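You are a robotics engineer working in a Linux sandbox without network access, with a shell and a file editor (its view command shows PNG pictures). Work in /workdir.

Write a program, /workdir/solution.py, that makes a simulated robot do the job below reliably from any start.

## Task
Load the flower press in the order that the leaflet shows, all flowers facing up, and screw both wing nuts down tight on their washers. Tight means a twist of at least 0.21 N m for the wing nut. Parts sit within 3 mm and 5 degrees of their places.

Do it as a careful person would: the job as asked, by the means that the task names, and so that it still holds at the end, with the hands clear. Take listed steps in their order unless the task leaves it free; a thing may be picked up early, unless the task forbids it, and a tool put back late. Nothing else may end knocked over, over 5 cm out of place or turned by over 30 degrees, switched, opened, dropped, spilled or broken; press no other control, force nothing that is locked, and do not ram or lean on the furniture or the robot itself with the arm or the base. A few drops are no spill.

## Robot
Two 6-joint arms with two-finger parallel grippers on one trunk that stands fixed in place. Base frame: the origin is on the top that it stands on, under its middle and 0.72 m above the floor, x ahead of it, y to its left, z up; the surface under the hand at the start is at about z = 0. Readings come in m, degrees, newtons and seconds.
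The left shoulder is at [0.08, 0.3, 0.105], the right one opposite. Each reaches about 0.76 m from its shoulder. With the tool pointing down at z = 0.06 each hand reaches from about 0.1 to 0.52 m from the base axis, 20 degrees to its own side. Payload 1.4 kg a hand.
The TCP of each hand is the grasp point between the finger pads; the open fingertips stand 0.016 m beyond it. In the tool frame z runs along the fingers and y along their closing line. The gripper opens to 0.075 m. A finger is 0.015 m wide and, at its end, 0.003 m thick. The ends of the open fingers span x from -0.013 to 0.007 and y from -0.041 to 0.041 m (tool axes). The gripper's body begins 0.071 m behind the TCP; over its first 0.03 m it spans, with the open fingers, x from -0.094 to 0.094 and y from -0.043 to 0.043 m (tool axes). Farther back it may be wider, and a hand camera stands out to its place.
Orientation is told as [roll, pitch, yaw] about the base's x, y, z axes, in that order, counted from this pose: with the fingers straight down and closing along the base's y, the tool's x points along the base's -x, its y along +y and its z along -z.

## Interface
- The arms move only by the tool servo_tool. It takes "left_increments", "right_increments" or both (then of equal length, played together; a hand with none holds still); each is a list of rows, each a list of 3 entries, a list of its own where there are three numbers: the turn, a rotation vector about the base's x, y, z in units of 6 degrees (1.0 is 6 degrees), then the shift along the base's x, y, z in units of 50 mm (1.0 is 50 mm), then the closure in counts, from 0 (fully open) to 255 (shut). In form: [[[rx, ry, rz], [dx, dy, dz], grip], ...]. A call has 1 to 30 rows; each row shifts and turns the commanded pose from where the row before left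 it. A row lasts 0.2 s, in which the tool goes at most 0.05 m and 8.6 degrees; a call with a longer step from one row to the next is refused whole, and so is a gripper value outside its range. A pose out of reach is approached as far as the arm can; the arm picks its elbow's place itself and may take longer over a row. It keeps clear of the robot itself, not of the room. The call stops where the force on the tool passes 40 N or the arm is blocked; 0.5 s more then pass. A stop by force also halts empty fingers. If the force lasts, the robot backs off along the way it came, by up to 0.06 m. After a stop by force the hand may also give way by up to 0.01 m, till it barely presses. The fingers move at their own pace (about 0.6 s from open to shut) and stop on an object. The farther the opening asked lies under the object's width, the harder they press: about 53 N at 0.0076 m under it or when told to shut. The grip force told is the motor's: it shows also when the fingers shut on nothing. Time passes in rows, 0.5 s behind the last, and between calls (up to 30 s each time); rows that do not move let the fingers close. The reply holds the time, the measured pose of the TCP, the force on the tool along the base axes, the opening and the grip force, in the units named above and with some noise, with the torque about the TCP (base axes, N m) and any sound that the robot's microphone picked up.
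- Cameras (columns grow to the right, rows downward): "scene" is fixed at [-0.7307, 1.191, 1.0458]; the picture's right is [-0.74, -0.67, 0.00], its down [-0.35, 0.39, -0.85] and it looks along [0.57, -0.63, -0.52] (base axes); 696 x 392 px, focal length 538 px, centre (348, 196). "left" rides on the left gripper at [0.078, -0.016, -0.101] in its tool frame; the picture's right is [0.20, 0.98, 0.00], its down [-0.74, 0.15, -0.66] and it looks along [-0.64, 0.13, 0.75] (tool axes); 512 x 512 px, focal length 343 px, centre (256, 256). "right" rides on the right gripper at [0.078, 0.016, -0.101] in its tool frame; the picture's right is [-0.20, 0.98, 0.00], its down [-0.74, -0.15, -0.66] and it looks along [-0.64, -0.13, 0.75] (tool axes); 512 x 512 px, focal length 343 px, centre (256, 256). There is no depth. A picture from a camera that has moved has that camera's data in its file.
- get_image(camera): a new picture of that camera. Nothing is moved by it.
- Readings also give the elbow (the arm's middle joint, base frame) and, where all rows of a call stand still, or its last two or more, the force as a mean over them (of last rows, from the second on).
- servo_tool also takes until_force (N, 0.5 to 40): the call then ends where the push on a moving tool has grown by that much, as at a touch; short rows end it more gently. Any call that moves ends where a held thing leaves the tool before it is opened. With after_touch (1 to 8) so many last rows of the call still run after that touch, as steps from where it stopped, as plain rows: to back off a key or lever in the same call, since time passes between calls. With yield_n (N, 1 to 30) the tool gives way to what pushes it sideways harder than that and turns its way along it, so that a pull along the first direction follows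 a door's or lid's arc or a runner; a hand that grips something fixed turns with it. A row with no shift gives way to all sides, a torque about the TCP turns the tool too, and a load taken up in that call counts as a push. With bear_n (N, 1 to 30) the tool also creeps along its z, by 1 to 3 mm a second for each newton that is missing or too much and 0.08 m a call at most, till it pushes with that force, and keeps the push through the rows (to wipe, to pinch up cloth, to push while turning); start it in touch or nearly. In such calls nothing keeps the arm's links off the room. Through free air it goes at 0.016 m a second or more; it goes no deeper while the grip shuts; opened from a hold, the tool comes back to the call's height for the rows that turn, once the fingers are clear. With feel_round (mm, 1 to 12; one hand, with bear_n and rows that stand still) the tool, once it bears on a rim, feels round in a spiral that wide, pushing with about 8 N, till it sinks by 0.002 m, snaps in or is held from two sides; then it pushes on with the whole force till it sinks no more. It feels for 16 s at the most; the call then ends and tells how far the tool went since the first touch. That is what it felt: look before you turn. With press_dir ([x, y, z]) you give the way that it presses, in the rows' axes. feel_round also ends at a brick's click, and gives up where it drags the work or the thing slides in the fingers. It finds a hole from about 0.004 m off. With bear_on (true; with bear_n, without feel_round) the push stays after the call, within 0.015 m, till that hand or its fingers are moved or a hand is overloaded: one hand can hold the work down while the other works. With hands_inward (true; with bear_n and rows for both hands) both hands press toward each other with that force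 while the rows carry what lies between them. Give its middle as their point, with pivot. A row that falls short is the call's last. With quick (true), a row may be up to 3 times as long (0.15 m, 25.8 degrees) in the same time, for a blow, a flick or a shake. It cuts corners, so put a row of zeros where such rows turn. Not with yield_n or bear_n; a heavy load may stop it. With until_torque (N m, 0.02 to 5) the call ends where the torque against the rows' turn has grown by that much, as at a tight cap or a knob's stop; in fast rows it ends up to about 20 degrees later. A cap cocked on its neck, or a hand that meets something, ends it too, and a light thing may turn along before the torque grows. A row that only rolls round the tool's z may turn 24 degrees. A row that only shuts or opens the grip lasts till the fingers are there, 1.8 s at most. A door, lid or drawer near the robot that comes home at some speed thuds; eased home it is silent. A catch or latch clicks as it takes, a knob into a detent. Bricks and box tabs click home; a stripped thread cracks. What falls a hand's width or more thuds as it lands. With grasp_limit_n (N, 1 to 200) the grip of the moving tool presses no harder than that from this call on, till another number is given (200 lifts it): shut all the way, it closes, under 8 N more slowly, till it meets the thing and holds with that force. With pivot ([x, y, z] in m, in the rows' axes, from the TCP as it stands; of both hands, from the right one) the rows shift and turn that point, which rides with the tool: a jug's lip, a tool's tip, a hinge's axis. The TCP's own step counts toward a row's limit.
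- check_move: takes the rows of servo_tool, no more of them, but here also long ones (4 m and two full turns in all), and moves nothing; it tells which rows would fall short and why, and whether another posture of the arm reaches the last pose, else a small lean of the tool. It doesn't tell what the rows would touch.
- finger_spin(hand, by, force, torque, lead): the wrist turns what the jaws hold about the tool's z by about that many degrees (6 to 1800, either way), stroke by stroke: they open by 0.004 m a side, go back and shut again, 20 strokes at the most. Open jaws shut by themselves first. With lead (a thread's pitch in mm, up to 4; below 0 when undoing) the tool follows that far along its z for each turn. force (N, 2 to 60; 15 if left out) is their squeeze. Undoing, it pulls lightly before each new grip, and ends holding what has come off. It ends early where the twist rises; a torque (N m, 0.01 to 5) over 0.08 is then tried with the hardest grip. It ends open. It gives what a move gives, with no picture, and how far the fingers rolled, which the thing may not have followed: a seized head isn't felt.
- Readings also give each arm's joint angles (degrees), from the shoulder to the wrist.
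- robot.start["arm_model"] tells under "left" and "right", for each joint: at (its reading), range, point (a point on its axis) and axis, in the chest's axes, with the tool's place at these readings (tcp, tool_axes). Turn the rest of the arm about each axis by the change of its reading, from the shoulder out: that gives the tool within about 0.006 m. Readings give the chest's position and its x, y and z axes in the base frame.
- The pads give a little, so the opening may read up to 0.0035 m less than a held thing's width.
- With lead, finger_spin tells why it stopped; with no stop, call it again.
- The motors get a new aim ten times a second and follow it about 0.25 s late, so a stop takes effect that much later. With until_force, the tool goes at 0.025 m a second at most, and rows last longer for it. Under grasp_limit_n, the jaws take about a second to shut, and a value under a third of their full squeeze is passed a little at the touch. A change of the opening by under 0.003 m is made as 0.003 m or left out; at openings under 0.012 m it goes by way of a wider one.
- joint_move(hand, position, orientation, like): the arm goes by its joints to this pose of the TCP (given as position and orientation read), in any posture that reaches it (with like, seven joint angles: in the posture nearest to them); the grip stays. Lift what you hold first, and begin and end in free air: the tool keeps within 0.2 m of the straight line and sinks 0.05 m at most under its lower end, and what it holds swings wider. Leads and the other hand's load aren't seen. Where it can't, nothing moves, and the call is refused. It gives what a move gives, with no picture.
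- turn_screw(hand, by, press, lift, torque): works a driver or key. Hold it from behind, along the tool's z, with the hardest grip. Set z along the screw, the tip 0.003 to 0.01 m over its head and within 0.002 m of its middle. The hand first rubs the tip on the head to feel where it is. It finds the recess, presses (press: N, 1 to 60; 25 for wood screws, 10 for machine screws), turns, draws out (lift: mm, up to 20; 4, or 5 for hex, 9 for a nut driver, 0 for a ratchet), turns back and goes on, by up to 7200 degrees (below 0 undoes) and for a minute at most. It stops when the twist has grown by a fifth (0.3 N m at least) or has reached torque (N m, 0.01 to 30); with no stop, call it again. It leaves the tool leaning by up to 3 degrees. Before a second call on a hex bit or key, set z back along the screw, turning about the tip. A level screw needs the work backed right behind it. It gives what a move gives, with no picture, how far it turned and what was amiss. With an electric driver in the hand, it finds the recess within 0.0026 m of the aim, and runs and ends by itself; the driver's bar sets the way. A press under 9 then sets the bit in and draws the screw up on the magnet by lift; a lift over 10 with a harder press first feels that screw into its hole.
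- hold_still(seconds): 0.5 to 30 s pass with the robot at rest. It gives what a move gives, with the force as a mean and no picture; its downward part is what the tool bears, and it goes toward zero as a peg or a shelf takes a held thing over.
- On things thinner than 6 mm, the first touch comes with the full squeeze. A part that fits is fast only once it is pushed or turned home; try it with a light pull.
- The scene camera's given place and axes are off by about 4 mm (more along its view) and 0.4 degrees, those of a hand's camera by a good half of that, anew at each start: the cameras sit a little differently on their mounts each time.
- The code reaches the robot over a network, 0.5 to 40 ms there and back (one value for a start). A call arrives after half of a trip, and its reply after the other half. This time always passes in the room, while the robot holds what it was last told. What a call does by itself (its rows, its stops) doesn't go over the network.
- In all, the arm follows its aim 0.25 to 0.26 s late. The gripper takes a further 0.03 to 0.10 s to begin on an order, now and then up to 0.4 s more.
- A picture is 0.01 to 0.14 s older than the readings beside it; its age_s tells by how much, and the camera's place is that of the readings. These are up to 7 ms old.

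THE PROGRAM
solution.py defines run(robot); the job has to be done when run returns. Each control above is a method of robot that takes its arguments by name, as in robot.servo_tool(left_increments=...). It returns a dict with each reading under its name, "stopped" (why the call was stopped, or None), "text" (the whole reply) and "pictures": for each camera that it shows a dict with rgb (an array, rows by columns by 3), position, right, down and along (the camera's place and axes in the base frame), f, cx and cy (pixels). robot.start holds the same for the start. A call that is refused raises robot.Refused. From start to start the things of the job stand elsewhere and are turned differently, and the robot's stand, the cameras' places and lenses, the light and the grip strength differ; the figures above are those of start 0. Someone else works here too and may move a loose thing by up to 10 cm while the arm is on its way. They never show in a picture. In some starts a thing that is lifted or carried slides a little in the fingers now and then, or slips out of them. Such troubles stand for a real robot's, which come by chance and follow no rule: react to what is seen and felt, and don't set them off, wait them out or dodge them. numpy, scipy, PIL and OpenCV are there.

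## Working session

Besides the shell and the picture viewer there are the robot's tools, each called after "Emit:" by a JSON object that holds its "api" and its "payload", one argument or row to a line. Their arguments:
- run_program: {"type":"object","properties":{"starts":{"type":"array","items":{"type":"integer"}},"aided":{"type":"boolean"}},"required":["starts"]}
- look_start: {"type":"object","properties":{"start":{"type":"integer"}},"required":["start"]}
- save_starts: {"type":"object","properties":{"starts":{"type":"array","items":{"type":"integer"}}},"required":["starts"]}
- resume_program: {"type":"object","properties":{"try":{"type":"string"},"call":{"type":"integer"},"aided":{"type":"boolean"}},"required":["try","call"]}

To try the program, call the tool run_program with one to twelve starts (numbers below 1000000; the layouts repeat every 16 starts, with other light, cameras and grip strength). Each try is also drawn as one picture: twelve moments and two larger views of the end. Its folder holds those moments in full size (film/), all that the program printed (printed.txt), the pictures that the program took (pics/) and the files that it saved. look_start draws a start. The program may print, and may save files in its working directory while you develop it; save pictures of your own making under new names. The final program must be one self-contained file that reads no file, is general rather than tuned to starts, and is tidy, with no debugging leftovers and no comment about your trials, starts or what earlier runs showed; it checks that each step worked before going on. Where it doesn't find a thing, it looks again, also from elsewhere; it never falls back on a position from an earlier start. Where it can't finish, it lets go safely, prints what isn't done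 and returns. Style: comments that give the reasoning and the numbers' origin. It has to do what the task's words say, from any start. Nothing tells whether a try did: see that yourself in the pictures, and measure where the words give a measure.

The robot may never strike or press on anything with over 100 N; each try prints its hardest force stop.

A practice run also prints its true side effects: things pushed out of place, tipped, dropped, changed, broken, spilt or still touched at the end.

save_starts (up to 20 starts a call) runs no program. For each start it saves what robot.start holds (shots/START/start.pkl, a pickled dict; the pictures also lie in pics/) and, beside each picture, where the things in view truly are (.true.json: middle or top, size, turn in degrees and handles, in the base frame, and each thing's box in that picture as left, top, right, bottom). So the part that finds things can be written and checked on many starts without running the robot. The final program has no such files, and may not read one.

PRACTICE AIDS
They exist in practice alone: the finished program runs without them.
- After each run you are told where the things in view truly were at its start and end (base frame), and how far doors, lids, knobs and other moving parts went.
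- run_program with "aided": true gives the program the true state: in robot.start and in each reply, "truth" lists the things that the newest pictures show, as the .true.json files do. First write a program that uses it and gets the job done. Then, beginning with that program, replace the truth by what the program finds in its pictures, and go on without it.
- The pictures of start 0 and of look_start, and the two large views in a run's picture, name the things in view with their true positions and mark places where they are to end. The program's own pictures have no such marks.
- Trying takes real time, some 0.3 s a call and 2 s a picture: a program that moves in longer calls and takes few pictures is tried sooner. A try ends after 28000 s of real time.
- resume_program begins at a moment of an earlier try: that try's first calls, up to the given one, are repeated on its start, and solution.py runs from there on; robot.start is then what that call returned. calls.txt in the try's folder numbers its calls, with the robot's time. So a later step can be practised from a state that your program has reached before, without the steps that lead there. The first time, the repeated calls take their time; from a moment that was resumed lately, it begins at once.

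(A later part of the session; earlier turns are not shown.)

```bash
cd /workdir/dev; cat p4_arm.py
```

```text
# ---------------------------------------------------------------------------
# The arms
# ---------------------------------------------------------------------------

class Trouble(Exception):
    """A step has failed in a way that its own retries could not put right."""


class Lost(Trouble):
    """A part is not where it was believed to be, in the hand or on the table."""

    def __init__(self, part, what):
        super().__init__(f"the {part.name} {what}")
        self.part = part


MAX_OPENING = 0.075
JOINT_MARGIN = 3.0               # degrees
CARRY_HEIGHT = 0.095             # of the TCP: a held part then clears the bolts by 20 mm
HOVER = 0.020                    # the last look before a grip is taken from this far above it
CLEAR_OF_MAST = 0.18             # from this x on, in the base frame, the hand may stand at any yaw
UPRIGHT_REACH = 0.38             # farther from the shoulder, the wrist can't keep the hand upright
BODY_ROW = 385                   # from this row on, a hand's camera sees the gripper's body
TURNING = [0, 1, 3, 4, 5, 6]     # the third of the seven listed joints is a dummy
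# How far each joint usually stays behind its aim through friction, in degrees.
STICTION = np.radians([0.06, 0.18, 0.16, 0.42, 0.46, 0.58])
WRIST = np.arange(6) > 2
# The left hand camera in its tool's frame, as the pictures tell it; the right one is its mirror image.
LEFT_CAMERA = frame(np.array([[0.2028, -0.7385, -0.6430], [0.9792, 0.1530, 0.1332], [0.0, -0.6566, 0.7542]]),
                    [0.0782, -0.0162, -0.1010])

# What stands between the motors' readings and the true pose: usual value and spread of each figure.
OFFSET, PLAY, SAG, MOUNT, FOOT = (slice(6 * k, 6 * k + 6) for k in range(5))
FAULT_MEAN = np.r_[np.zeros(6),                                        # the joints' zeros
                   np.radians([-0.12, -0.04, 0, -0.04, -0.05, -0.08]),  # slack in the gears
                   np.radians([0, 1.6, 0, 5.5, 6.5, 0]),                # sag, per metre of lever
                   np.zeros(6),                                        # the camera on its mount
                   np.radians([0, -0.9, 0]), 0, 0, 0]                  # the arm's foot against the mat
FAULT_SPREAD = np.r_[np.radians([2.0, 2.0, 2.5, 3.0, 3.0, 4.0]), np.radians([0.04] * 6),
                     np.radians([0.01, 1.5, 2.0, 2.0, 2.0, 2.0]), np.radians([0.25] * 3), [0.05 * MM] * 3,
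                     np.radians([0.5, 0.5, 2.0]), 0.025, 0.025, 0.006]
UNEXPLAINED = np.r_[np.radians([0.12] * 3), [0.4 * MM] * 3]   # what these figures leave over


class Kinematics:
    """One arm's joints as the robot describes them, in the base frame."""

    def __init__(self, model, chest):
        self.rest = np.radians(np.array(model["at"])[TURNING])
        self.limits = np.radians(np.array(model["range"])[TURNING])
        self.limits[2, 0] = np.radians(32)   # with the elbow straighter than this, the hand wobbles
        self.points = carry(chest, np.array(model["point"])[TURNING])
        self.axes = unit(np.array(model["axis"])[TURNING] @ chest[:3, :3].T)
        self.tool = chest @ frame(Rotation.from_matrix(np.array(model["tool_axes"]).T).as_matrix(), model["tcp"])

    @staticmethod
    def chain(points, axes, angles):
        """Turns each joint by its angle. Returns the last link's motion and the moved joints."""
        motion, new_points, new_axes = np.eye(4), [], []
        for point, axis, angle in zip(points, axes, angles):
            new_points.append(motion[:3, :3] @ point + motion[:3, 3])
            new_axes.append(motion[:3, :3] @ axis)
            rot = rotation(axis * angle)
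            motion = motion @ frame(rot, point - rot @ point)
        return motion, np.array(new_points), np.array(new_axes)

    def forward(self, joints):
        motion, points, axes = self.chain(self.points, self.axes, joints - self.rest)
        return motion @ self.tool, points, axes

    @staticmethod
    def jacobian(points, axes, pivot):
        return np.c_[axes, np.cross(axes, pivot - points)].T

    def solve(self, goal, seed):
        """The joint angles for a pose, in the posture of seed, and whether they reach it."""
        joints = seed.copy()
        scale = np.r_[[0.2] * 3, 1, 1, 1]
        for _ in range(60):
            tool, points, axes = self.forward(joints)
            miss = twist_between(tool, goal) * scale
            if np.linalg.norm(miss) < 0.05 * MM:
                break
            jac = self.jacobian(points, axes, tool[:3, 3]) * scale[:, None]
            step = np.linalg.solve(jac.T @ jac + 1e-5 * np.eye(6), jac.T @ miss)
            joints += step / max(1.0, np.abs(step).max() / 0.35)
        joints[5] = wrap(joints[5], 2 * np.pi)
        return joints, np.linalg.norm(miss) < MM

    def slack(self, joints):
        """Degrees to the nearest joint limit."""
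        return np.degrees(np.minimum(joints - self.limits[:, 0], self.limits[:, 1] - joints).min())


class Arm:
    """One arm, driven in true poses in the mat's frame. Every picture of the grid is a measurement
    of where the hand really is; from these it keeps learning how the readings err."""

    def __init__(self, robot, hand, mat):
        self.robot, self.hand = robot, hand
        self.side = 1 if hand == "left" else -1
        self.to_mat = inverse(mat)
        start = robot.start
        self.kin = Kinematics(start["arm_model"][hand],
                              frame(np.array(start["chest axes"]).T, start["chest position"]))
        mirror = np.diag([1.0, self.side, 1.0, 1.0])
        self.mount = mirror @ LEFT_CAMERA @ np.diag([self.side, 1.0, 1.0, 1.0])
        self.faults = FAULT_MEAN.copy()
        self.fixes = []              # the measurements so far
        self.last_fix = None         # (told pose, what the model left unexplained there)
        self.seen_mount = self.mount # the mount as the fingertips in the pictures show it
        self.tip_views = []
        self.grip = 0
        self.load = None             # the part in the hand
        self.play = np.zeros(6)      # on which side of its slack each joint lies, -1 to 1
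        self.told = None
        self.take(start)
        self.aim = self.told         # the commanded pose

    # -- readings ------------------------------------------------------------

    def take(self, reply):
        self.reply = reply
        told = frame(Rotation.from_euler("xyz", reply[self.hand + "_orientation"], degrees=True).as_matrix()
                     @ FINGERS_DOWN, reply[self.hand + "_position"])
        joints = np.radians(np.array(reply[self.hand + "_joint angles"])[TURNING])
        if self.told is not None:
            moved = joints - self.joints
            if np.abs(moved).max() < np.radians(3):   # the pose is told more finely than the angles
                moved = np.linalg.solve(self.jacobian(), twist_between(self.told, told))
            self.play = np.clip(self.play + moved / np.radians(0.15), -1, 1)
        self.told, self.joints = told, joints
        self.opening = reply[self.hand + "_gripper_width"]
        self.squeeze = reply[self.hand + "_finger_force"]
        self.force = self.to_mat[:3, :3] @ reply[self.hand + "_force"]
        self.torque = self.to_mat[:3, :3] @ reply[self.hand + "_wrist_torque"]
        return reply

    def distance(self, spot):
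        """From the shoulder's upright axis."""
        return np.linalg.norm((carry(self.to_mat, self.kin.points[0]) - spot)[:2])

    def jacobian(self):
        return self.kin.jacobian(*self.kin.forward(self.joints)[1:], self.told[:3, 3])

    # -- from readings to true poses -----------------------------------------

    def posture(self, joints, play):
        """The joints' places and axes, and the levers on which the arm's weight acts at them."""
        tool, points, axes = self.kin.forward(joints)
        hand = (points[5] + tool[:3, 3]) / 2
        weights_at = np.array([hand, 0.3 * points[2] + 0.35 * (points[3] + hand), (points[3] + hand) / 2,
                               hand, hand, hand])
        return points, axes, (np.cross(weights_at - points, -EZ) * axes).sum(1), play

    def distortion(self, posture):
        """The motion that takes a told pose to the true one, and the true joints."""
        points, axes, levers, play = posture
        errors = self.faults[OFFSET] + self.faults[PLAY] * play + self.faults[SAG] * levers
        motion, points, axes = self.kin.chain(points, axes, errors)
        foot = self.to_mat @ twisted(self.faults[FOOT], self.kin.points[0])
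        return foot @ motion, carry(foot, points), axes @ foot[:3, :3].T

    @property
    def camera(self):
        """The camera's true pose in the tool's frame."""
        return twisted(self.faults[MOUNT], TIP * EZ) @ self.seen_mount

    def refit(self):
        """Gauss-Newton on all measurements, the newer ones counting more."""
        for _ in range(4 if len(self.fixes) < 4 else 1):
            normal = np.diag(FAULT_SPREAD ** -2.0)
            slope = normal @ (FAULT_MEAN - self.faults)
            for age, (told, posture, seen, information) in enumerate(reversed(self.fixes[-60:])):
                motion, points, axes = self.distortion(posture)
                camera = motion @ told @ self.camera
                joints = self.kin.jacobian(points, axes, camera[:3, 3])
                foot = twist_moved(camera[:3, 3] - points[0]) @ np.kron(np.eye(2), self.to_mat[:3, :3])
                tool = motion @ told
                mount = twist_moved(camera[:3, 3] - carry(tool, TIP * EZ)) @ np.kron(np.eye(2), tool[:3, :3])
                jac = np.hstack([joints, joints * posture[3], joints * posture[2], mount, foot])
                miss = twist_between(camera, seen)
                weight = information / (1 + age / 15)
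                if len(self.fixes) > 4:
                    weight = weight / (1 + miss @ information @ miss / 40)
                normal += jac.T @ weight @ jac
                slope += jac.T @ weight @ miss
            self.faults = self.faults + np.linalg.solve(normal, slope)

    def find_fingertips(self, picture):
        """The camera sits up to 5 mm off its told place. The open fingertips in its pictures show
        where; several pictures are used, since a dark background can hide a dark finger."""
        view = View(picture)
        view.pose = self.mount
        self.tip_views.append(view)
        guesses = [shift(x, 0, z) for x in (-2.5 * MM, 2.5 * MM) for z in (-2.5 * MM, 2.5 * MM)]
        fit = best_fit(finger_shape(self.opening, [(0, 2)]), guesses, self.tip_views,
                       [0, 0, 0.3] + [4 * MM] * 3, (8, 5, 3, 2, 1.5, 1.5),
                       ignore=lambda points, *_: points[:, 2] < points[:, 2].max() - 8 * MM)
        self.seen_mount = inverse(fit.pose) @ self.mount

    def correction(self, told):
        """Close to where the last picture was taken, what the model left over there still applies."""
        if self.last_fix is None:
            return np.eye(4)
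        there, leftover, pivot = self.last_fix
        away = twist_between(there, told)
        share = np.exp(-np.sum(away[3:] ** 2) / 0.08 ** 2 - np.sum(away[:3] ** 2) / np.radians(50) ** 2)
        return twisted(leftover * share, pivot)

    @property
    def pose(self):
        """The tool's true pose now."""
        return self.correction(self.told) @ self.distortion(self.posture(self.joints, self.play))[0] @ self.told

    def told_for(self, goal, seed=None):
        """The reading at which the tool truly is at goal, its joint angles, and if it is in reach."""
        told = self.told @ inverse(self.pose) @ goal
        joints = seed = self.joints if seed is None else seed
        for _ in range(3):
            joints, reached = self.kin.solve(told, joints)
            play = np.clip(self.play + (joints - seed) / np.radians(0.15), -1, 1)
            told = inverse(self.correction(told) @ self.distortion(self.posture(joints, play))[0]) @ goal
        return told, joints, reached

    def room(self, goal):
        """Degrees to the nearest joint limit at goal; negative if it is out of reach."""
        _, joints, reached = self.told_for(goal)
        return self.kin.slack(joints) if reached else -90.0

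    def look(self, afresh=False):
        """A new picture, with its true pose if enough of the grid shows in it. With afresh, the pose
        is found without trusting the model, which needs the kit as it is laid out at first."""
        picture = self.robot.get_image(camera=self.hand)["pictures"][self.hand]
        if len(self.tip_views) < 5 and self.opening > MAX_OPENING - MM:
            self.find_fingertips(picture)
        view = View(picture)
        told = view.told @ inverse(self.mount)
        posture = self.posture(self.joints, self.play)
        view.tool = self.correction(told) @ self.distortion(posture)[0] @ told
        view.pose = view.tool @ self.camera
        view.clear &= ~grown(finger_shape(self.opening).mask(view, view.tool), 3)
        view.clear[BODY_ROW:] = False
        grid = GridLines(view)
        if afresh:
            found = grid.search(view.pose)
            found = found and grid.right_square(found[0])
        else:
            found = grid.fit(view.pose) or len(grid.pixels) > 800 and grid.search(view.pose)
        if found:
            seen, information = found
            view.surprise = twist_between(view.pose, seen)
            self.fixes.append((told, posture, seen,
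                               np.linalg.inv(np.linalg.inv(information) + np.diag(UNEXPLAINED ** 2))))
            self.refit()
            expected = self.distortion(posture)[0] @ told @ self.camera
            # Where little of the grid shows, the model has its say in the directions that it leaves open.
            prior = np.diag((2 * UNEXPLAINED) ** -2.0)
            leftover = np.linalg.solve(information + prior, information @ twist_between(expected, seen))
            self.last_fix = (told, leftover, expected[:3, 3])
            view.pose = twisted(leftover, expected[:3, 3]) @ expected
            view.tool = view.pose @ inverse(self.camera)
        return view

    # -- motion --------------------------------------------------------------

    def row(self, before, aim):
        step = twist_between(before, aim)
        return [(np.degrees(step[:3]) / 6).tolist(), (step[3:] / 0.05).tolist(), self.grip]

    def play_rows(self, aims, **options):
        rows = [self.row(*pair) for pair in zip([self.aim] + aims, aims)]
        try:
            reply = self.take(self.robot.servo_tool(**{self.hand + "_increments": rows}, **options))
        except self.robot.Refused as refusal:
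            raise Trouble(f"a move of the {self.hand} arm was refused: {refusal}") from refusal
        short = "out of reach" in reply["text"]
        self.aim = self.told if reply["stopped"] or short else aims[-1]
        if short:
            raise Trouble(f"the {self.hand} arm cannot follow its path")
        return reply["stopped"]

    @property
    def holds(self):
        return self.squeeze > 1.0 and self.opening > 3 * MM

    def send(self, aims, **options):
        """Plays a list of aims (told poses) as rows. Returns why it stopped early, or None."""
        for first in range(0, len(aims), 30):
            stopped = self.play_rows(aims[first:first + 30], **options)
            if self.load and (stopped or not self.holds):
                self.play_rows([self.aim] * 4)   # empty fingers go on closing
                if not self.holds:
                    part, self.load = self.load, None
                    part.pose = self.pose @ part.in_hand
                    raise Lost(part, f"has slipped out of the {self.hand} hand")
            if stopped:
                return stopped
        return None

    def line_to(self, aim, joints, pace):
        """Aims along a straight line, easing in and out, with the wrist turning the way its range allows."""
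        start, by_joints = self.aim, np.degrees((joints - self.joints)[[0, 5]] @ self.kin.axes[[0, 5], 2])
        yaw = by_joints + wrap(tool_yaw(aim) - tool_yaw(start) - by_joints)
        lean = rotation_vector((turn(EZ, yaw) @ start)[:3, :3].T @ aim[:3, :3])
        way = aim[:3, 3] - start[:3, 3]
        span = max(np.linalg.norm(way) / min(pace * 0.2, 0.045), (abs(yaw) + np.degrees(np.linalg.norm(lean))) / 8)
        count = int(np.ceil(span - 1e-6))
        shares = np.r_[0.5, np.ones(count - 1), 0.5] if count > 1 else np.ones(1)
        return [shift(way * share) @ turn(EZ, yaw * share, start[:3, 3]) @ start @ frame(rotation(lean * share))
                for share in np.cumsum(shares) / shares.sum()]

    def move(self, goal, pace=0.2, rest=1, **options):
        """Straight to a true pose at pace m/s."""
        told, joints, reached = self.told_for(goal)
        if not reached or self.kin.slack(joints) < 0:
            raise Trouble(f"the {self.hand} hand does not reach {np.round(goal[:3, 3], 3)}")
        return self.steer(told, joints, pace, rest, **options)

    def steer(self, told, joints, pace, rest, **options):
        """Straight to a told pose. Each joint is aimed past its goal by what friction will keep it
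        behind, which brings the hand within a millimetre or two."""
        jac = self.kin.jacobian(*self.kin.forward(joints)[1:], told[:3, 3])
        wanted = joints - self.joints
        if np.abs(wanted).max() < np.radians(3):
            wanted = np.linalg.solve(jac, twist_between(self.told, told))
        # A wrist joint that sticks can't make a very small step: the first three joints make up for it.
        idle = WRIST & (np.abs(wanted) < STICTION / 2)
        change = np.where(idle, -wanted, 0)
        change[:3] = -np.linalg.solve(jac[3:, :3], jac[3:] @ change)
        behind = np.clip(np.linalg.solve(self.jacobian(), twist_between(self.told, self.aim)), -0.01, 0.01)
        kept = np.where(WRIST, 0.5 * idle, 0.55 ** len(self.line_to(told, joints, pace)))
        lead = np.clip((wanted + change) * np.where(WRIST, 2, 0.35), -STICTION, STICTION) + kept * behind
        aim = twisted(jac @ (change + lead), told[:3, 3]) @ told
        stopped = self.send(self.line_to(aim, joints, pace) + [aim] * rest, **options)
        if stopped and not options:
            raise Trouble(f"the {self.hand} arm was stopped: {stopped}")
        if not stopped:
            # The robot's record of its aim drifts from ours, by some hundredths of a millimetre a call.
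            self.aim = twisted(-np.clip(twist_between(self.told, told) / 4, -UNEXPLAINED, UNEXPLAINED), aim[:3, 3]) @ aim
        return stopped

    def settle(self, goal, points=TIP * EZ, level=0.5 * MM, height=0.8 * MM, tries=12):
        """Every move scatters by about 0.7 mm, so try again until the given points of the tool are
        within level of their goal sideways and within height of it vertically."""
        for attempt in range(tries + 1):
            off = np.atleast_2d(carry(self.pose, points) - carry(goal, points))
            miss = max(np.linalg.norm(off[:, :2], axis=1).max() / level, np.abs(off[:, 2]).max() / height)
            if miss < 1 + 0.05 * attempt or attempt == tries:
                return miss
            self.move(goal, 0.05)

    def follow(self, goals, **options):
        """Through a chain of true poses, one to a row, with leads as in move."""
        aims, before, lead = [], self.joints, np.zeros(6)
        for goal in goals:
            told, joints, _ = self.told_for(goal, before)
            lead = np.clip(lead + 2 * (joints - before), -STICTION, STICTION)
            jac = self.kin.jacobian(*self.kin.forward(joints)[1:], told[:3, 3])
            aims.append(twisted(jac @ lead, told[:3, 3]) @ told)
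            before = joints
        return self.send(aims, **options)

    def over(self, pose):
        """The pose from which the hand goes down to a pose: at carrying height and about upright, clear
        of the robot's mast, and nearer to the shoulder if the wrist can't stay upright so far out."""
        pitch = np.clip(np.degrees(np.arctan2(-pose[2, 0], -pose[2, 2])), -10, 30)
        lean, height = tool_pose(np.zeros(3), tool_yaw(pose), pitch), max(CARRY_HEIGHT, pose[2, 3])
        if self.load:
            height = max(height, BOLT_TOP + 0.016 - self.load.corners(lean @ self.load.in_hand)[:, 2].min())
        spot = carry(inverse(self.to_mat), pose[:3, 3])
        spot[0] = max(spot[0], CLEAR_OF_MAST)
        out = (spot - self.kin.points[0]) * [1, 1, 0]
        poses = [shift(carry(self.to_mat, spot - back * unit(out))[:2], height) @ lean
                 for back in np.arange(0, max(np.linalg.norm(out) - 0.3, MM), 0.03)]
        return next((over for over in poses if self.room(over) > JOINT_MARGIN), poses[0])

    def way_up(self, pose):
        """The poses by which the hand leaves a pose: first straight up, if it is to go sideways or right itself."""
        over = self.over(pose)
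        aside = apart(shift(0, 0, over[2, 3] - pose[2, 3]) @ pose, over) > 0.012
        return [shift(0, 0, HOVER) @ pose] * bool(aside and pose[2, 3] < CARRY_HEIGHT - HOVER) + [over]

    def rise(self):
        way = self.way_up(self.pose)
        if apart(self.pose, way[-1]) > 8 * MM:
            for pose in way:
                self.move(pose, 0.1, rest=0)

    def travel(self, goal):
        """Up, across and down to goal."""
        if apart(shift(0, 0, goal[2, 3] - self.pose[2, 3]) @ self.pose, goal) > 0.012:
            self.rise()
            over = self.over(goal)
            if apart(over, goal) > 8 * MM:
                self.move(over, rest=0)
        self.move(goal, 0.1 if goal[2, 3] < CARRY_HEIGHT - 5 * MM else 0.2)

    def swing(self, degrees):
        """To the posture that it had at the start, swung outward about the shoulder."""
        joints = self.kin.rest + np.radians(degrees * self.side * np.sign(self.kin.axes[0, 2])) * np.eye(6)[0]
        told = self.kin.forward(joints)[0]
        if apart(self.told, told) > 0.01:
            self.steer(told, joints, 0.2, 0)

    def follows(self, poses):
        """Whether the robot itself finds the way through these poses clear of its own body."""
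        aims = [self.aim] + [self.told_for(pose)[0] for pose in self.way_up(self.pose) + poses]
        rows = [self.row(*pair) for pair in zip(aims, aims[1:])]
        return "fall short" not in self.robot.check_move(**{self.hand + "_increments": rows})["text"]

    def aim_opening(self, opening):
        """Sets the opening that the fingers go to during the next rows."""
        self.grip = int(round(np.clip(255 * (1 - opening / MAX_OPENING), 0, 255)))

    def set_opening(self, opening, **options):
        self.aim_opening(opening)
        self.send([self.aim], **options)
```

```bash
cd /workdir/dev; cat p5_parts.py p5s_find.py
```

```text
# ---------------------------------------------------------------------------
# The parts, and the ways to take them
# ---------------------------------------------------------------------------

HARDEST = 200                    # as a grip limit, this lifts the limit
OPEN_HAND = hand_points(MAX_OPENING)
FINGER_ROOM = 0.012              # the open fingers stand this much wider than the part


class Grip:
    """A point of a part between the pads, which close along a line of it (both in the part's frame).
    depths: how far the fingertips should reach past the point, and how far they must."""

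    def __init__(self, part, point, closing, pitch, depths, widths=None):
        self.part, self.point, self.closing, self.pitch, self.depths = part, point, closing, pitch, depths
        self.exact = widths is None  # whether the part stays as it lies when the fingers close
        # The pads give by up to 3.5 mm, and a part that is gripped a little askew reads wider.
        self.widths = widths or (part.width - 3.5 * MM, part.width + 2.5 * MM)
        self.opening = self.widths[1] - 2.5 * MM + FINGER_ROOM
        self.hand = hand_points(np.mean(self.widths), self.opening)

    def tool(self, relief, pose=None):
        """The tool's pose, as deep as the things around allow; None if that is not deep enough."""
        pose = self.part.pose if pose is None else pose
        point, closing = carry(pose, self.point), pose[:3, :3] @ self.closing
        if not self.exact:
            closing = unit(closing * [1, 1, 0])
        down = unit(closing[2] * closing - EZ)
        tool = (frame(np.c_[np.cross(closing, down), closing, down], point) @ turn(EY, -self.pitch)
                @ shift(0, 0, self.depths[0] - TIP))
        tool = shift(0, 0, max(0, -relief.clearance(tool, self.hand))) @ tool
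        return tool if TIP - carry(inverse(tool), point)[2] > self.depths[1] else None


class Part:
    """A loose part. pose is where it was last seen; in_hand is its pose in the tool's frame."""
    # How far off a pose may be when it is looked at again (degrees, metres), for the fits.
    spread = (2, 3, 3, 4 * MM, 4 * MM, 3 * MM)
    reaches = (10, 6, 4, 2.5, 1.5)
    slip = (3, 4, 3, 3 * MM, 3 * MM, 3 * MM)   # likewise, in the hand

    def __init__(self, name, shape, width, squeeze, holes):
        self.name, self.shape = name, shape
        self.width, self.squeeze = width, squeeze   # between the fingers, and their force in N
        self.holes = np.array(holes, float)         # where the bolts enter it
        self.pose = self.in_hand = self.grip = self.support = self.merit = None

    def seen(self, fit, view):
        """Takes a fit as its pose. Its merit is the greater, the more of it showed and the nearer."""
        self.pose, self.support = fit.pose, fit.support
        self.merit = fit.support ** 2 * fit.count / np.linalg.norm(fit.pose[:3, 3] - view.eye)
        return self

    def corners(self, pose=None):
        return carry(self.pose if pose is None else pose, np.vstack(self.shape.pieces))

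    def is_at(self, pose):
        """Whether something seen at this pose is this same part."""
        return np.linalg.norm(pose[:2, 3] - self.pose[:2, 3]) < 0.018

    def underside(self, pose):
        return self.corners(pose)

    def resting(self, pose, relief, gap=0.0):
        """The pose raised or lowered till the part is gap above what lies under it."""
        points = self.underside(pose)
        return shift(0, 0, gap - (points[:, 2] - relief.under(points)).min()) @ pose

    def refit(self, views, spread=None):
        """The best fit within a centimetre or so of where it was last seen."""
        guesses = [shift(x * MM, y * MM, 0) @ self.pose for x in (0, -6, 6) for y in (0, -6, 6)]
        return best_fit(self.shape, guesses, views, spread or self.spread, self.reaches, 0.55)


class Strip(Part):
    """A pad, a blotter or the lid. It is held by its long edges, so nothing touches the flowers."""
    FACE = np.array([[x, y, 0] for x in np.arange(-99, 100, 3) for y in np.arange(-26, 27, 4)
                     if np.hypot(abs(x) - HOLE_SPAN / MM, y) > 8]) * MM   # points all over it, except at the holes

    def __init__(self, name):
        # The gentlest grips that keep them from turning in the fingers; far too little to buckle a sheet.
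        shape, width, self.thickness, squeeze = {"pad": (SHEET, 0.054, 0.004, 8), "lid": (BOARD, 0.056, 0.010, 25)
                                                 }.get(name, (SHEET, 0.054, 0.002, 5))
        super().__init__(name, shape, width, squeeze, [[x, 0, -self.thickness] for x in (-HOLE_SPAN, HOLE_SPAN)])

    def is_at(self, pose):
        seen = inverse(self.pose) @ pose
        return abs(seen[0, 3]) < 0.1 and abs(seen[1, 3]) < 0.025 and abs(seen[1, 0]) < 0.2

    def underside(self, pose):
        return carry(pose, self.FACE - self.thickness * EZ)

    def lies_on(self, pose):
        """Whether some of it is above a strip at that pose."""
        points = carry(inverse(pose) @ self.pose, self.FACE)
        above = points[(np.abs(points[:, :2]) < [HALF_LENGTH, 0.028]).all(1), 2]
        return len(above) > 5 and above.mean() > 0

    def grips(self):
        """Near its middle, so that it hangs level, and with both holes in the camera's view.
        The first ones bring it onto the press the way round that the leaflet draws."""
        depths = (min(self.thickness + 3 * MM, 10 * MM), 0.0)
        return [Grip(self, way * x * EX, way * EY, pitch, depths) for way in (1, -1)
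                for pitch in (15, 28, 0) for x in (-0.018, 0.0, -0.036, 0.018)]


class Washer(Part):
    spread = (1, 1, 0, 3 * MM, 3 * MM, 0.2 * MM)   # it lies flat, at a height that is known
    reaches = (6, 4, 2.5, 1.5)
    slip = (4, 4, 0, 2 * MM, 2 * MM, MM)
    thickness = WASHER_THICKNESS

    def __init__(self):
        super().__init__("washer", WASHER, 0.018, HARDEST, [[0, 0, -WASHER_THICKNESS]])

    def grips(self):
        return [Grip(self, np.zeros(3), self.pose[:3, :3].T @ turn(EZ, yaw)[:3, 1], pitch, (3.2 * MM, 0.0))
                for pitch in (0, 20, 40, -25) for yaw in (-90, 90, -60, 60, -120, 120, -30, 30, 0, -150, 150, 180)]


class Nut(Part):
    """A wing nut. It is handled by the tips of its wings, and by its hub where they can't be reached."""
    TILTS = (117, 97, 133, 149)      # of its bore: lying on the flat, or partly on the mat's edge
    spread = (1.5, 1.5, 6, 3 * MM, 3 * MM, 0.3 * MM)   # one picture can't tell how far off so small a thing is
    ROUGH = (6, 6, 6, 3 * MM, 3 * MM, 2 * MM)          # while it isn't known how it lies
    reaches = (6, 4, 4, 2.5, 1.5)
    slip = (6, 2, 2, 0.5 * MM, 2 * MM, 2 * MM)

    def __init__(self):
        super().__init__("wing nut", NUT, 2 * WING_TIP[0], HARDEST, [[0, 0, 0]])
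        self.free_twists = []        # what the wrist felt while the nut still ran freely on its bolt
        self.tight = False

    @property
    def tilt(self):
        return angle_between(self.pose[:3, 2], EZ)

    @property
    def wings(self):
        return heading(self.pose[:3, 0])

    def wing_grips(self, pitches):
        """The fingertips stay 5 mm above its seat, so that they clear the washer."""
        return [Grip(self, WING_TIP[1] * EZ, way * EX, pitch, (WING_TIP[1] - 5 * MM, 0.5 * MM))
                for pitch in pitches for way in (1, -1)]

    @staticmethod
    def wings_level(pose):
        """With one wing up on the mat's edge, the other is too low for a fingertip to catch it."""
        return abs(pose[2, 0]) < np.sin(np.radians(6))

    def useful_grips(self, pose):
        """The grips by which it can be screwed on, or else stood up, from this pose.
        For that, the hand leans as far toward the wings as the table allows. On the raised lid it can lean the
        other way by 45 degrees (fingers' backs down) or 60 (camera down). From the tilt that is left, the
        nut falls onto its seat by itself if that is under 47 degrees; 35 leaves a margin."""
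        tilt, grips = angle_between(pose[:3, 2], EZ), []
        if tilt < 20:
            return self.wing_grips([0])
        for grip in self.wing_grips((40, 35, 30, 25, 20, -30, -25, -20, -15, -10)):
            camera_side = np.cross(pose[:3, :3] @ grip.closing, -EZ) @ pose[:3, 2]
            left = tilt - abs(grip.pitch) - (45 if grip.pitch > 0 else 60)
            if camera_side * grip.pitch > 0 and left < 36 and self.wings_level(pose):
                grips.append((left, grip))
        return [grip for _, grip in sorted(grips, key=lambda entry: entry[0])]

    def grips(self):
        """Any grip that will do to move it, the most upright first."""
        across = self.pose[:3, :3].T @ unit(np.cross(EZ, self.pose[:3, 0]))
        along = self.pose[:3, :3].T @ unit(self.pose[:3, 0] * [1, 1, 0])
        grips = []
        for pitch in (0, 15, -15, 30, -30, 42):
            grips += self.wing_grips([pitch]) * bool(self.wings_level(self.pose))
            grips += [Grip(self, 5 * MM * EZ, way * unit(across + skew * along), pitch, (5 * MM, -1.0 * MM),
                           (5 * MM, 24 * MM)) for skew in (0, 0.45, -0.45) for way in (1, -1)]
        return grips


# ---------------------------------------------------------------------------
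# Finding the parts anywhere in a picture
# ---------------------------------------------------------------------------

class TopView:
    """What a picture shows of a level plane, seen from straight above. Rows go along x."""

    def __init__(self, view, height, cell, reach=0.36):
        self.cell = cell
        middle = view.on_plane([256, 170], height)[:2]
        middle = view.eye[:2] + (middle - view.eye[:2]) / max(1, np.linalg.norm(middle - view.eye[:2]) / 0.15)
        steps = np.arange(-reach, reach, cell)
        self.spots = np.stack(np.broadcast_arrays(middle[0] + steps[:, None], middle[1] + steps, height), -1)
        pixels = view.project(self.spots)
        self.seen = view.shows(pixels) & (np.linalg.norm(self.spots - view.eye, axis=-1) < 0.42)
        rows, cols = (np.flatnonzero(self.seen.any(axis)) for axis in (1, 0))
        box = np.s_[rows.min(initial=len(steps) - 2):rows.max(initial=1) + 1,
                    cols.min(initial=len(steps) - 2):cols.max(initial=1) + 1]
        self.spots, self.seen = self.spots[box], self.seen[box]
        self.level = np.log(np.nan_to_num(sample(view.smooth, pixels[box])) + 20)
        self.slopes = np.stack([cv2.Sobel(self.level, -1, *order) / 8 for order in ((0, 1), (1, 0))], -1)

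    def edges(self, normal):
        """From 0 to 1: how clearly there is an edge across this direction."""
        across = np.linalg.norm(self.slopes @ normal, axis=-1)
        along = np.linalg.norm(self.slopes @ [-normal[1], normal[0]], axis=-1)
        excess = np.maximum(across - 2 * along, 0)
        return (excess / (excess + 0.06) * grown(self.seen, -1)).astype(np.float32)

    def mean(self, values, points):
        """For each cell, the mean of values at these offsets from it; less where few of them are seen."""
        cells = np.round(np.asarray(points)[:, :2] / self.cell).astype(int)
        size = np.abs(cells).max()
        kernel = np.zeros((2 * size + 1,) * 2, np.float32)
        np.add.at(kernel, tuple((cells + size).T), 1)
        total, count = (cv2.filter2D(layer.astype(np.float32), -1, kernel, borderType=cv2.BORDER_CONSTANT)
                        for layer in (values, self.seen))
        return np.maximum(total, 0) / (count + 0.2 * len(cells))

    def peaks(self, score, least, apart):
        """The cells of the best scores, best first."""
        top = cv2.dilate(score, np.ones((2 * int(apart / self.cell) + 1,) * 2, np.uint8))
        return sorted(zip(*np.nonzero((score >= top) & (score > least))), key=lambda cell: -score[cell])


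def print_on(view, pose):
    """Which strip lies at pose with its print up, and its pose with the blossoms toward +y. The three
    large blossoms are compared with the ground beside them, so the light's colour drops out."""
    bunches = np.array([-43.5, 0, 43.5])[:, None, None] * EX
    petals = (bunches + ring(4, 0, count=12) + 11.5 * EY) * MM
    ground = (bunches + np.array([[x, y, 0] for x in (-17, 17) for y in (12, 16, 20)])) * MM
    found = []
    for way in (pose, pose @ turn(EZ, 180)):
        pixels = [view.project(carry(way, points)) for points in (petals, ground)]
        shown = view.shows(pixels[0]).all(1) & view.shows(pixels[1]).all(1)
        if not shown.any():
            return None, pose
        petal, paper = (np.median(sample(view.smooth, some[shown]), axis=1) + 5 for some in pixels)
        found.append((np.log(paper / petal).mean(0), way))
    absorbed, way = max(found, key=lambda entry: np.linalg.norm(entry[0]))
    if np.linalg.norm(absorbed) < 0.15:
        return "pad", pose
    return "lid" if absorbed.sum() < 0 else max(BLOTTERS, key=lambda name: BLOTTERS[name] @ absorbed), way


def looks_like_strip(view, pose):
    """A strip has an even, not blue margin, and dark holes wherever they are in view."""
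    def levels(points):
        pixels = view.project(carry(pose, points))
        return np.log(sample(view.smooth, pixels[view.shows(pixels)]) + 20)

    margin = levels([[x, y, 0] for x in np.arange(-0.095, 0.096, 0.01) for y in (-0.024, 0.024)])
    holes = [(levels(ring(1.5 * MM, 0, x, 6)), levels(ring(7 * MM, 0, x, 12))) for x in (-HOLE_SPAN, HOLE_SPAN)]
    contrasts = [np.median(around[:, 0]) - np.median(inside[:, 0]) for inside, around in holes
                 if len(inside) + len(around) > 15]
    if len(margin) < 15 or not contrasts:
        return False
    tints = margin - margin.mean(1, keepdims=True)
    return min(contrasts) > 0.3 and np.percentile(np.linalg.norm(tints - np.median(tints, 0), axis=1), 80) < 0.2


def find_strips(view, relief, height):
    """The strips in a picture: rectangles of their size with at least one end in view."""
    top = TopView(view, height, 2 * MM)
    sides = [[[x, y, 0] for x in np.arange(-0.095, 0.096, 0.005)] for y in (-0.0275, 0.0275)]
    ends = [[x, y, 0] for x in (-0.1, 0.1) for y in np.arange(-0.024, 0.025, 0.003)]
    widen = np.ones((3, 3), np.uint8)   # the strip may lie 10 mm above or below the plane
    score, yaws = np.zeros(top.seen.shape, np.float32), np.zeros(top.seen.shape)
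    for yaw in range(-90, 90, 3):
        way = turn(EZ, yaw)
        along, across = (cv2.dilate(top.edges(way[:2, axis]), widen) for axis in (0, 1))
        joint = np.cbrt(np.prod([top.mean(edges, carry(way, points))
                                 for points, edges in ((sides[0], across), (sides[1], across), (ends, along))], 0))
        yaws[joint > score], score = yaw, np.maximum(score, joint)
    found = []
    for cell in top.peaks(score, 0.4, 0.02)[:8]:
        guess = shift(top.spots[cell]) @ turn(EZ, yaws[cell])
        if any(strip.is_at(guess) for strip in found):
            continue
        rough = Fit(SHEET, guess, [view], (3, 3, 3, 4 * MM, 4 * MM, 8 * MM), (10, 8, 6, 4, 2.5, 1.5))
        name, pose = print_on(view, rough.pose)
        if name:
            strip = Strip(name)
            # From afar its height shows poorly: most likely it lies level on what is under it.
            fit = Fit(strip.shape, pose, [view], strip.spread, strip.reaches)
            level = strip.resting(shift(pose[:3, 3]) @ turn(EZ, heading(pose[:3, 0])), relief)
            level[:3, 3] = view.on_plane(view.project(pose[:3, 3]), level[2, 3])
            level = Fit(strip.shape, level, [view], (0.2, 0.2, 3, 4 * MM, 4 * MM, 0.2 * MM), strip.reaches)
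            fit = level if level.support > fit.support - 0.08 else fit
            afloat = fit.pose[2, 3] - strip.resting(fit.pose, relief)[2, 3] > 0.012
            if fit.support > 0.45 and not afloat and looks_like_strip(view, fit.pose):
                found.append(strip.seen(fit, view))
    return found


def find_washers(view, relief, height):
    """The washers in a picture: round edges of their size, with a grey face and a hole in the middle."""
    top = TopView(view, height, MM, 0.3)
    edges = {angle: cv2.dilate(top.edges(turn(EZ, angle)[:2, 0]), np.ones((2, 2), np.uint8))
             for angle in range(0, 180, 15)}
    # Lying lower or higher than the plane, it looks smaller or larger in it.
    score = np.max([np.mean([top.mean(edge, carry(turn(EZ, angle), [[radius, 0, 0], [-radius, 0, 0]]))
                             for angle, edge in edges.items()], 0) for radius in (8 * MM, 9 * MM, 10.5 * MM)], 0)
    found = []
    for cell in top.peaks(score, 0.3, 0.01)[:8]:
        washer, pixel = Washer(), view.project(top.spots[cell])
        guess = shift(relief.met(view, pixel, washer.thickness))
        fit = Fit(washer.shape, guess, [view], washer.spread, washer.reaches)
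        pixels = view.project(carry(fit.pose, ring(6.2 * MM, 0)))
        face = np.median(np.log(sample(view.smooth, pixels) + 20), 0)
        if fit.support > 0.5 and view.shows(pixels).all() and np.ptp(face) < 0.3:
            found.append(washer.seen(fit, view))
    return found


def find_nuts(view, relief, height, views=None, around=None):
    """The wing nuts in a picture, or those around one spot, each fitted to all of views.
    They are the only small things that are yellower than what surrounds them."""
    top = TopView(view, height, MM, 0.3)
    yellow = np.where(top.seen, top.level[..., 1] - top.level[..., 2], 9).astype(np.float32)
    ground = cv2.morphologyEx(yellow, cv2.MORPH_OPEN, cv2.getStructuringElement(cv2.MORPH_ELLIPSE, (23, 23)))
    brass = np.clip((yellow - ground - 0.12) / 0.15, 0, 1) * top.seen * (yellow > 0.3)
    score = cv2.GaussianBlur(brass, (0, 0), 7)
    if around is not None:
        score *= np.linalg.norm(top.spots - around, axis=-1) < 0.025
    found = []
    for cell in top.peaks(score, 0.18, 0.012)[:6]:
        nut, middle = Nut(), relief.met(view, view.project(top.spots[cell]), 7 * MM)
        near = cv2.getRectSubPix(brass, (71, 71), (float(cell[1]), float(cell[0])))
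        matches = []
        for tilt in (0,) + Nut.TILTS:
            for yaw in range(0, 360 if tilt else 180, 15):
                pose = nut.resting(shift(middle) @ turn(EZ, yaw) @ turn(EX, tilt) @ shift(0, 0, -8 * MM), relief)
                shadow = np.zeros((49, 49), np.float32)
                for loop in NUT.hulls(view, pose):
                    cells = (view.on_plane(view.project(loop), height) - top.spots[cell])[:, 1::-1] / MM + 24
                    cv2.fillConvexPoly(shadow, np.round(cells).astype(np.int32), 1)
                overlap = 2 * cv2.matchTemplate(near, shadow, cv2.TM_CCORR) / (shadow.sum() + near.sum())
                step = np.array(np.unravel_index(overlap.argmax(), overlap.shape)) - 11
                matches.append((overlap.max(), shift(step * MM, 0) @ pose))
        matches.sort(key=lambda match: -match[0])
        if matches[0][0] > (0.5 if around is None else 0.3):
            fit = best_fit(NUT, [pose for _, pose in matches[:8 if around is None else 20]], views or [view],
                           nut.ROUGH, nut.reaches)
            if fit.support > 0.42:
                found.append(nut.seen(fit, view))
    return found
```

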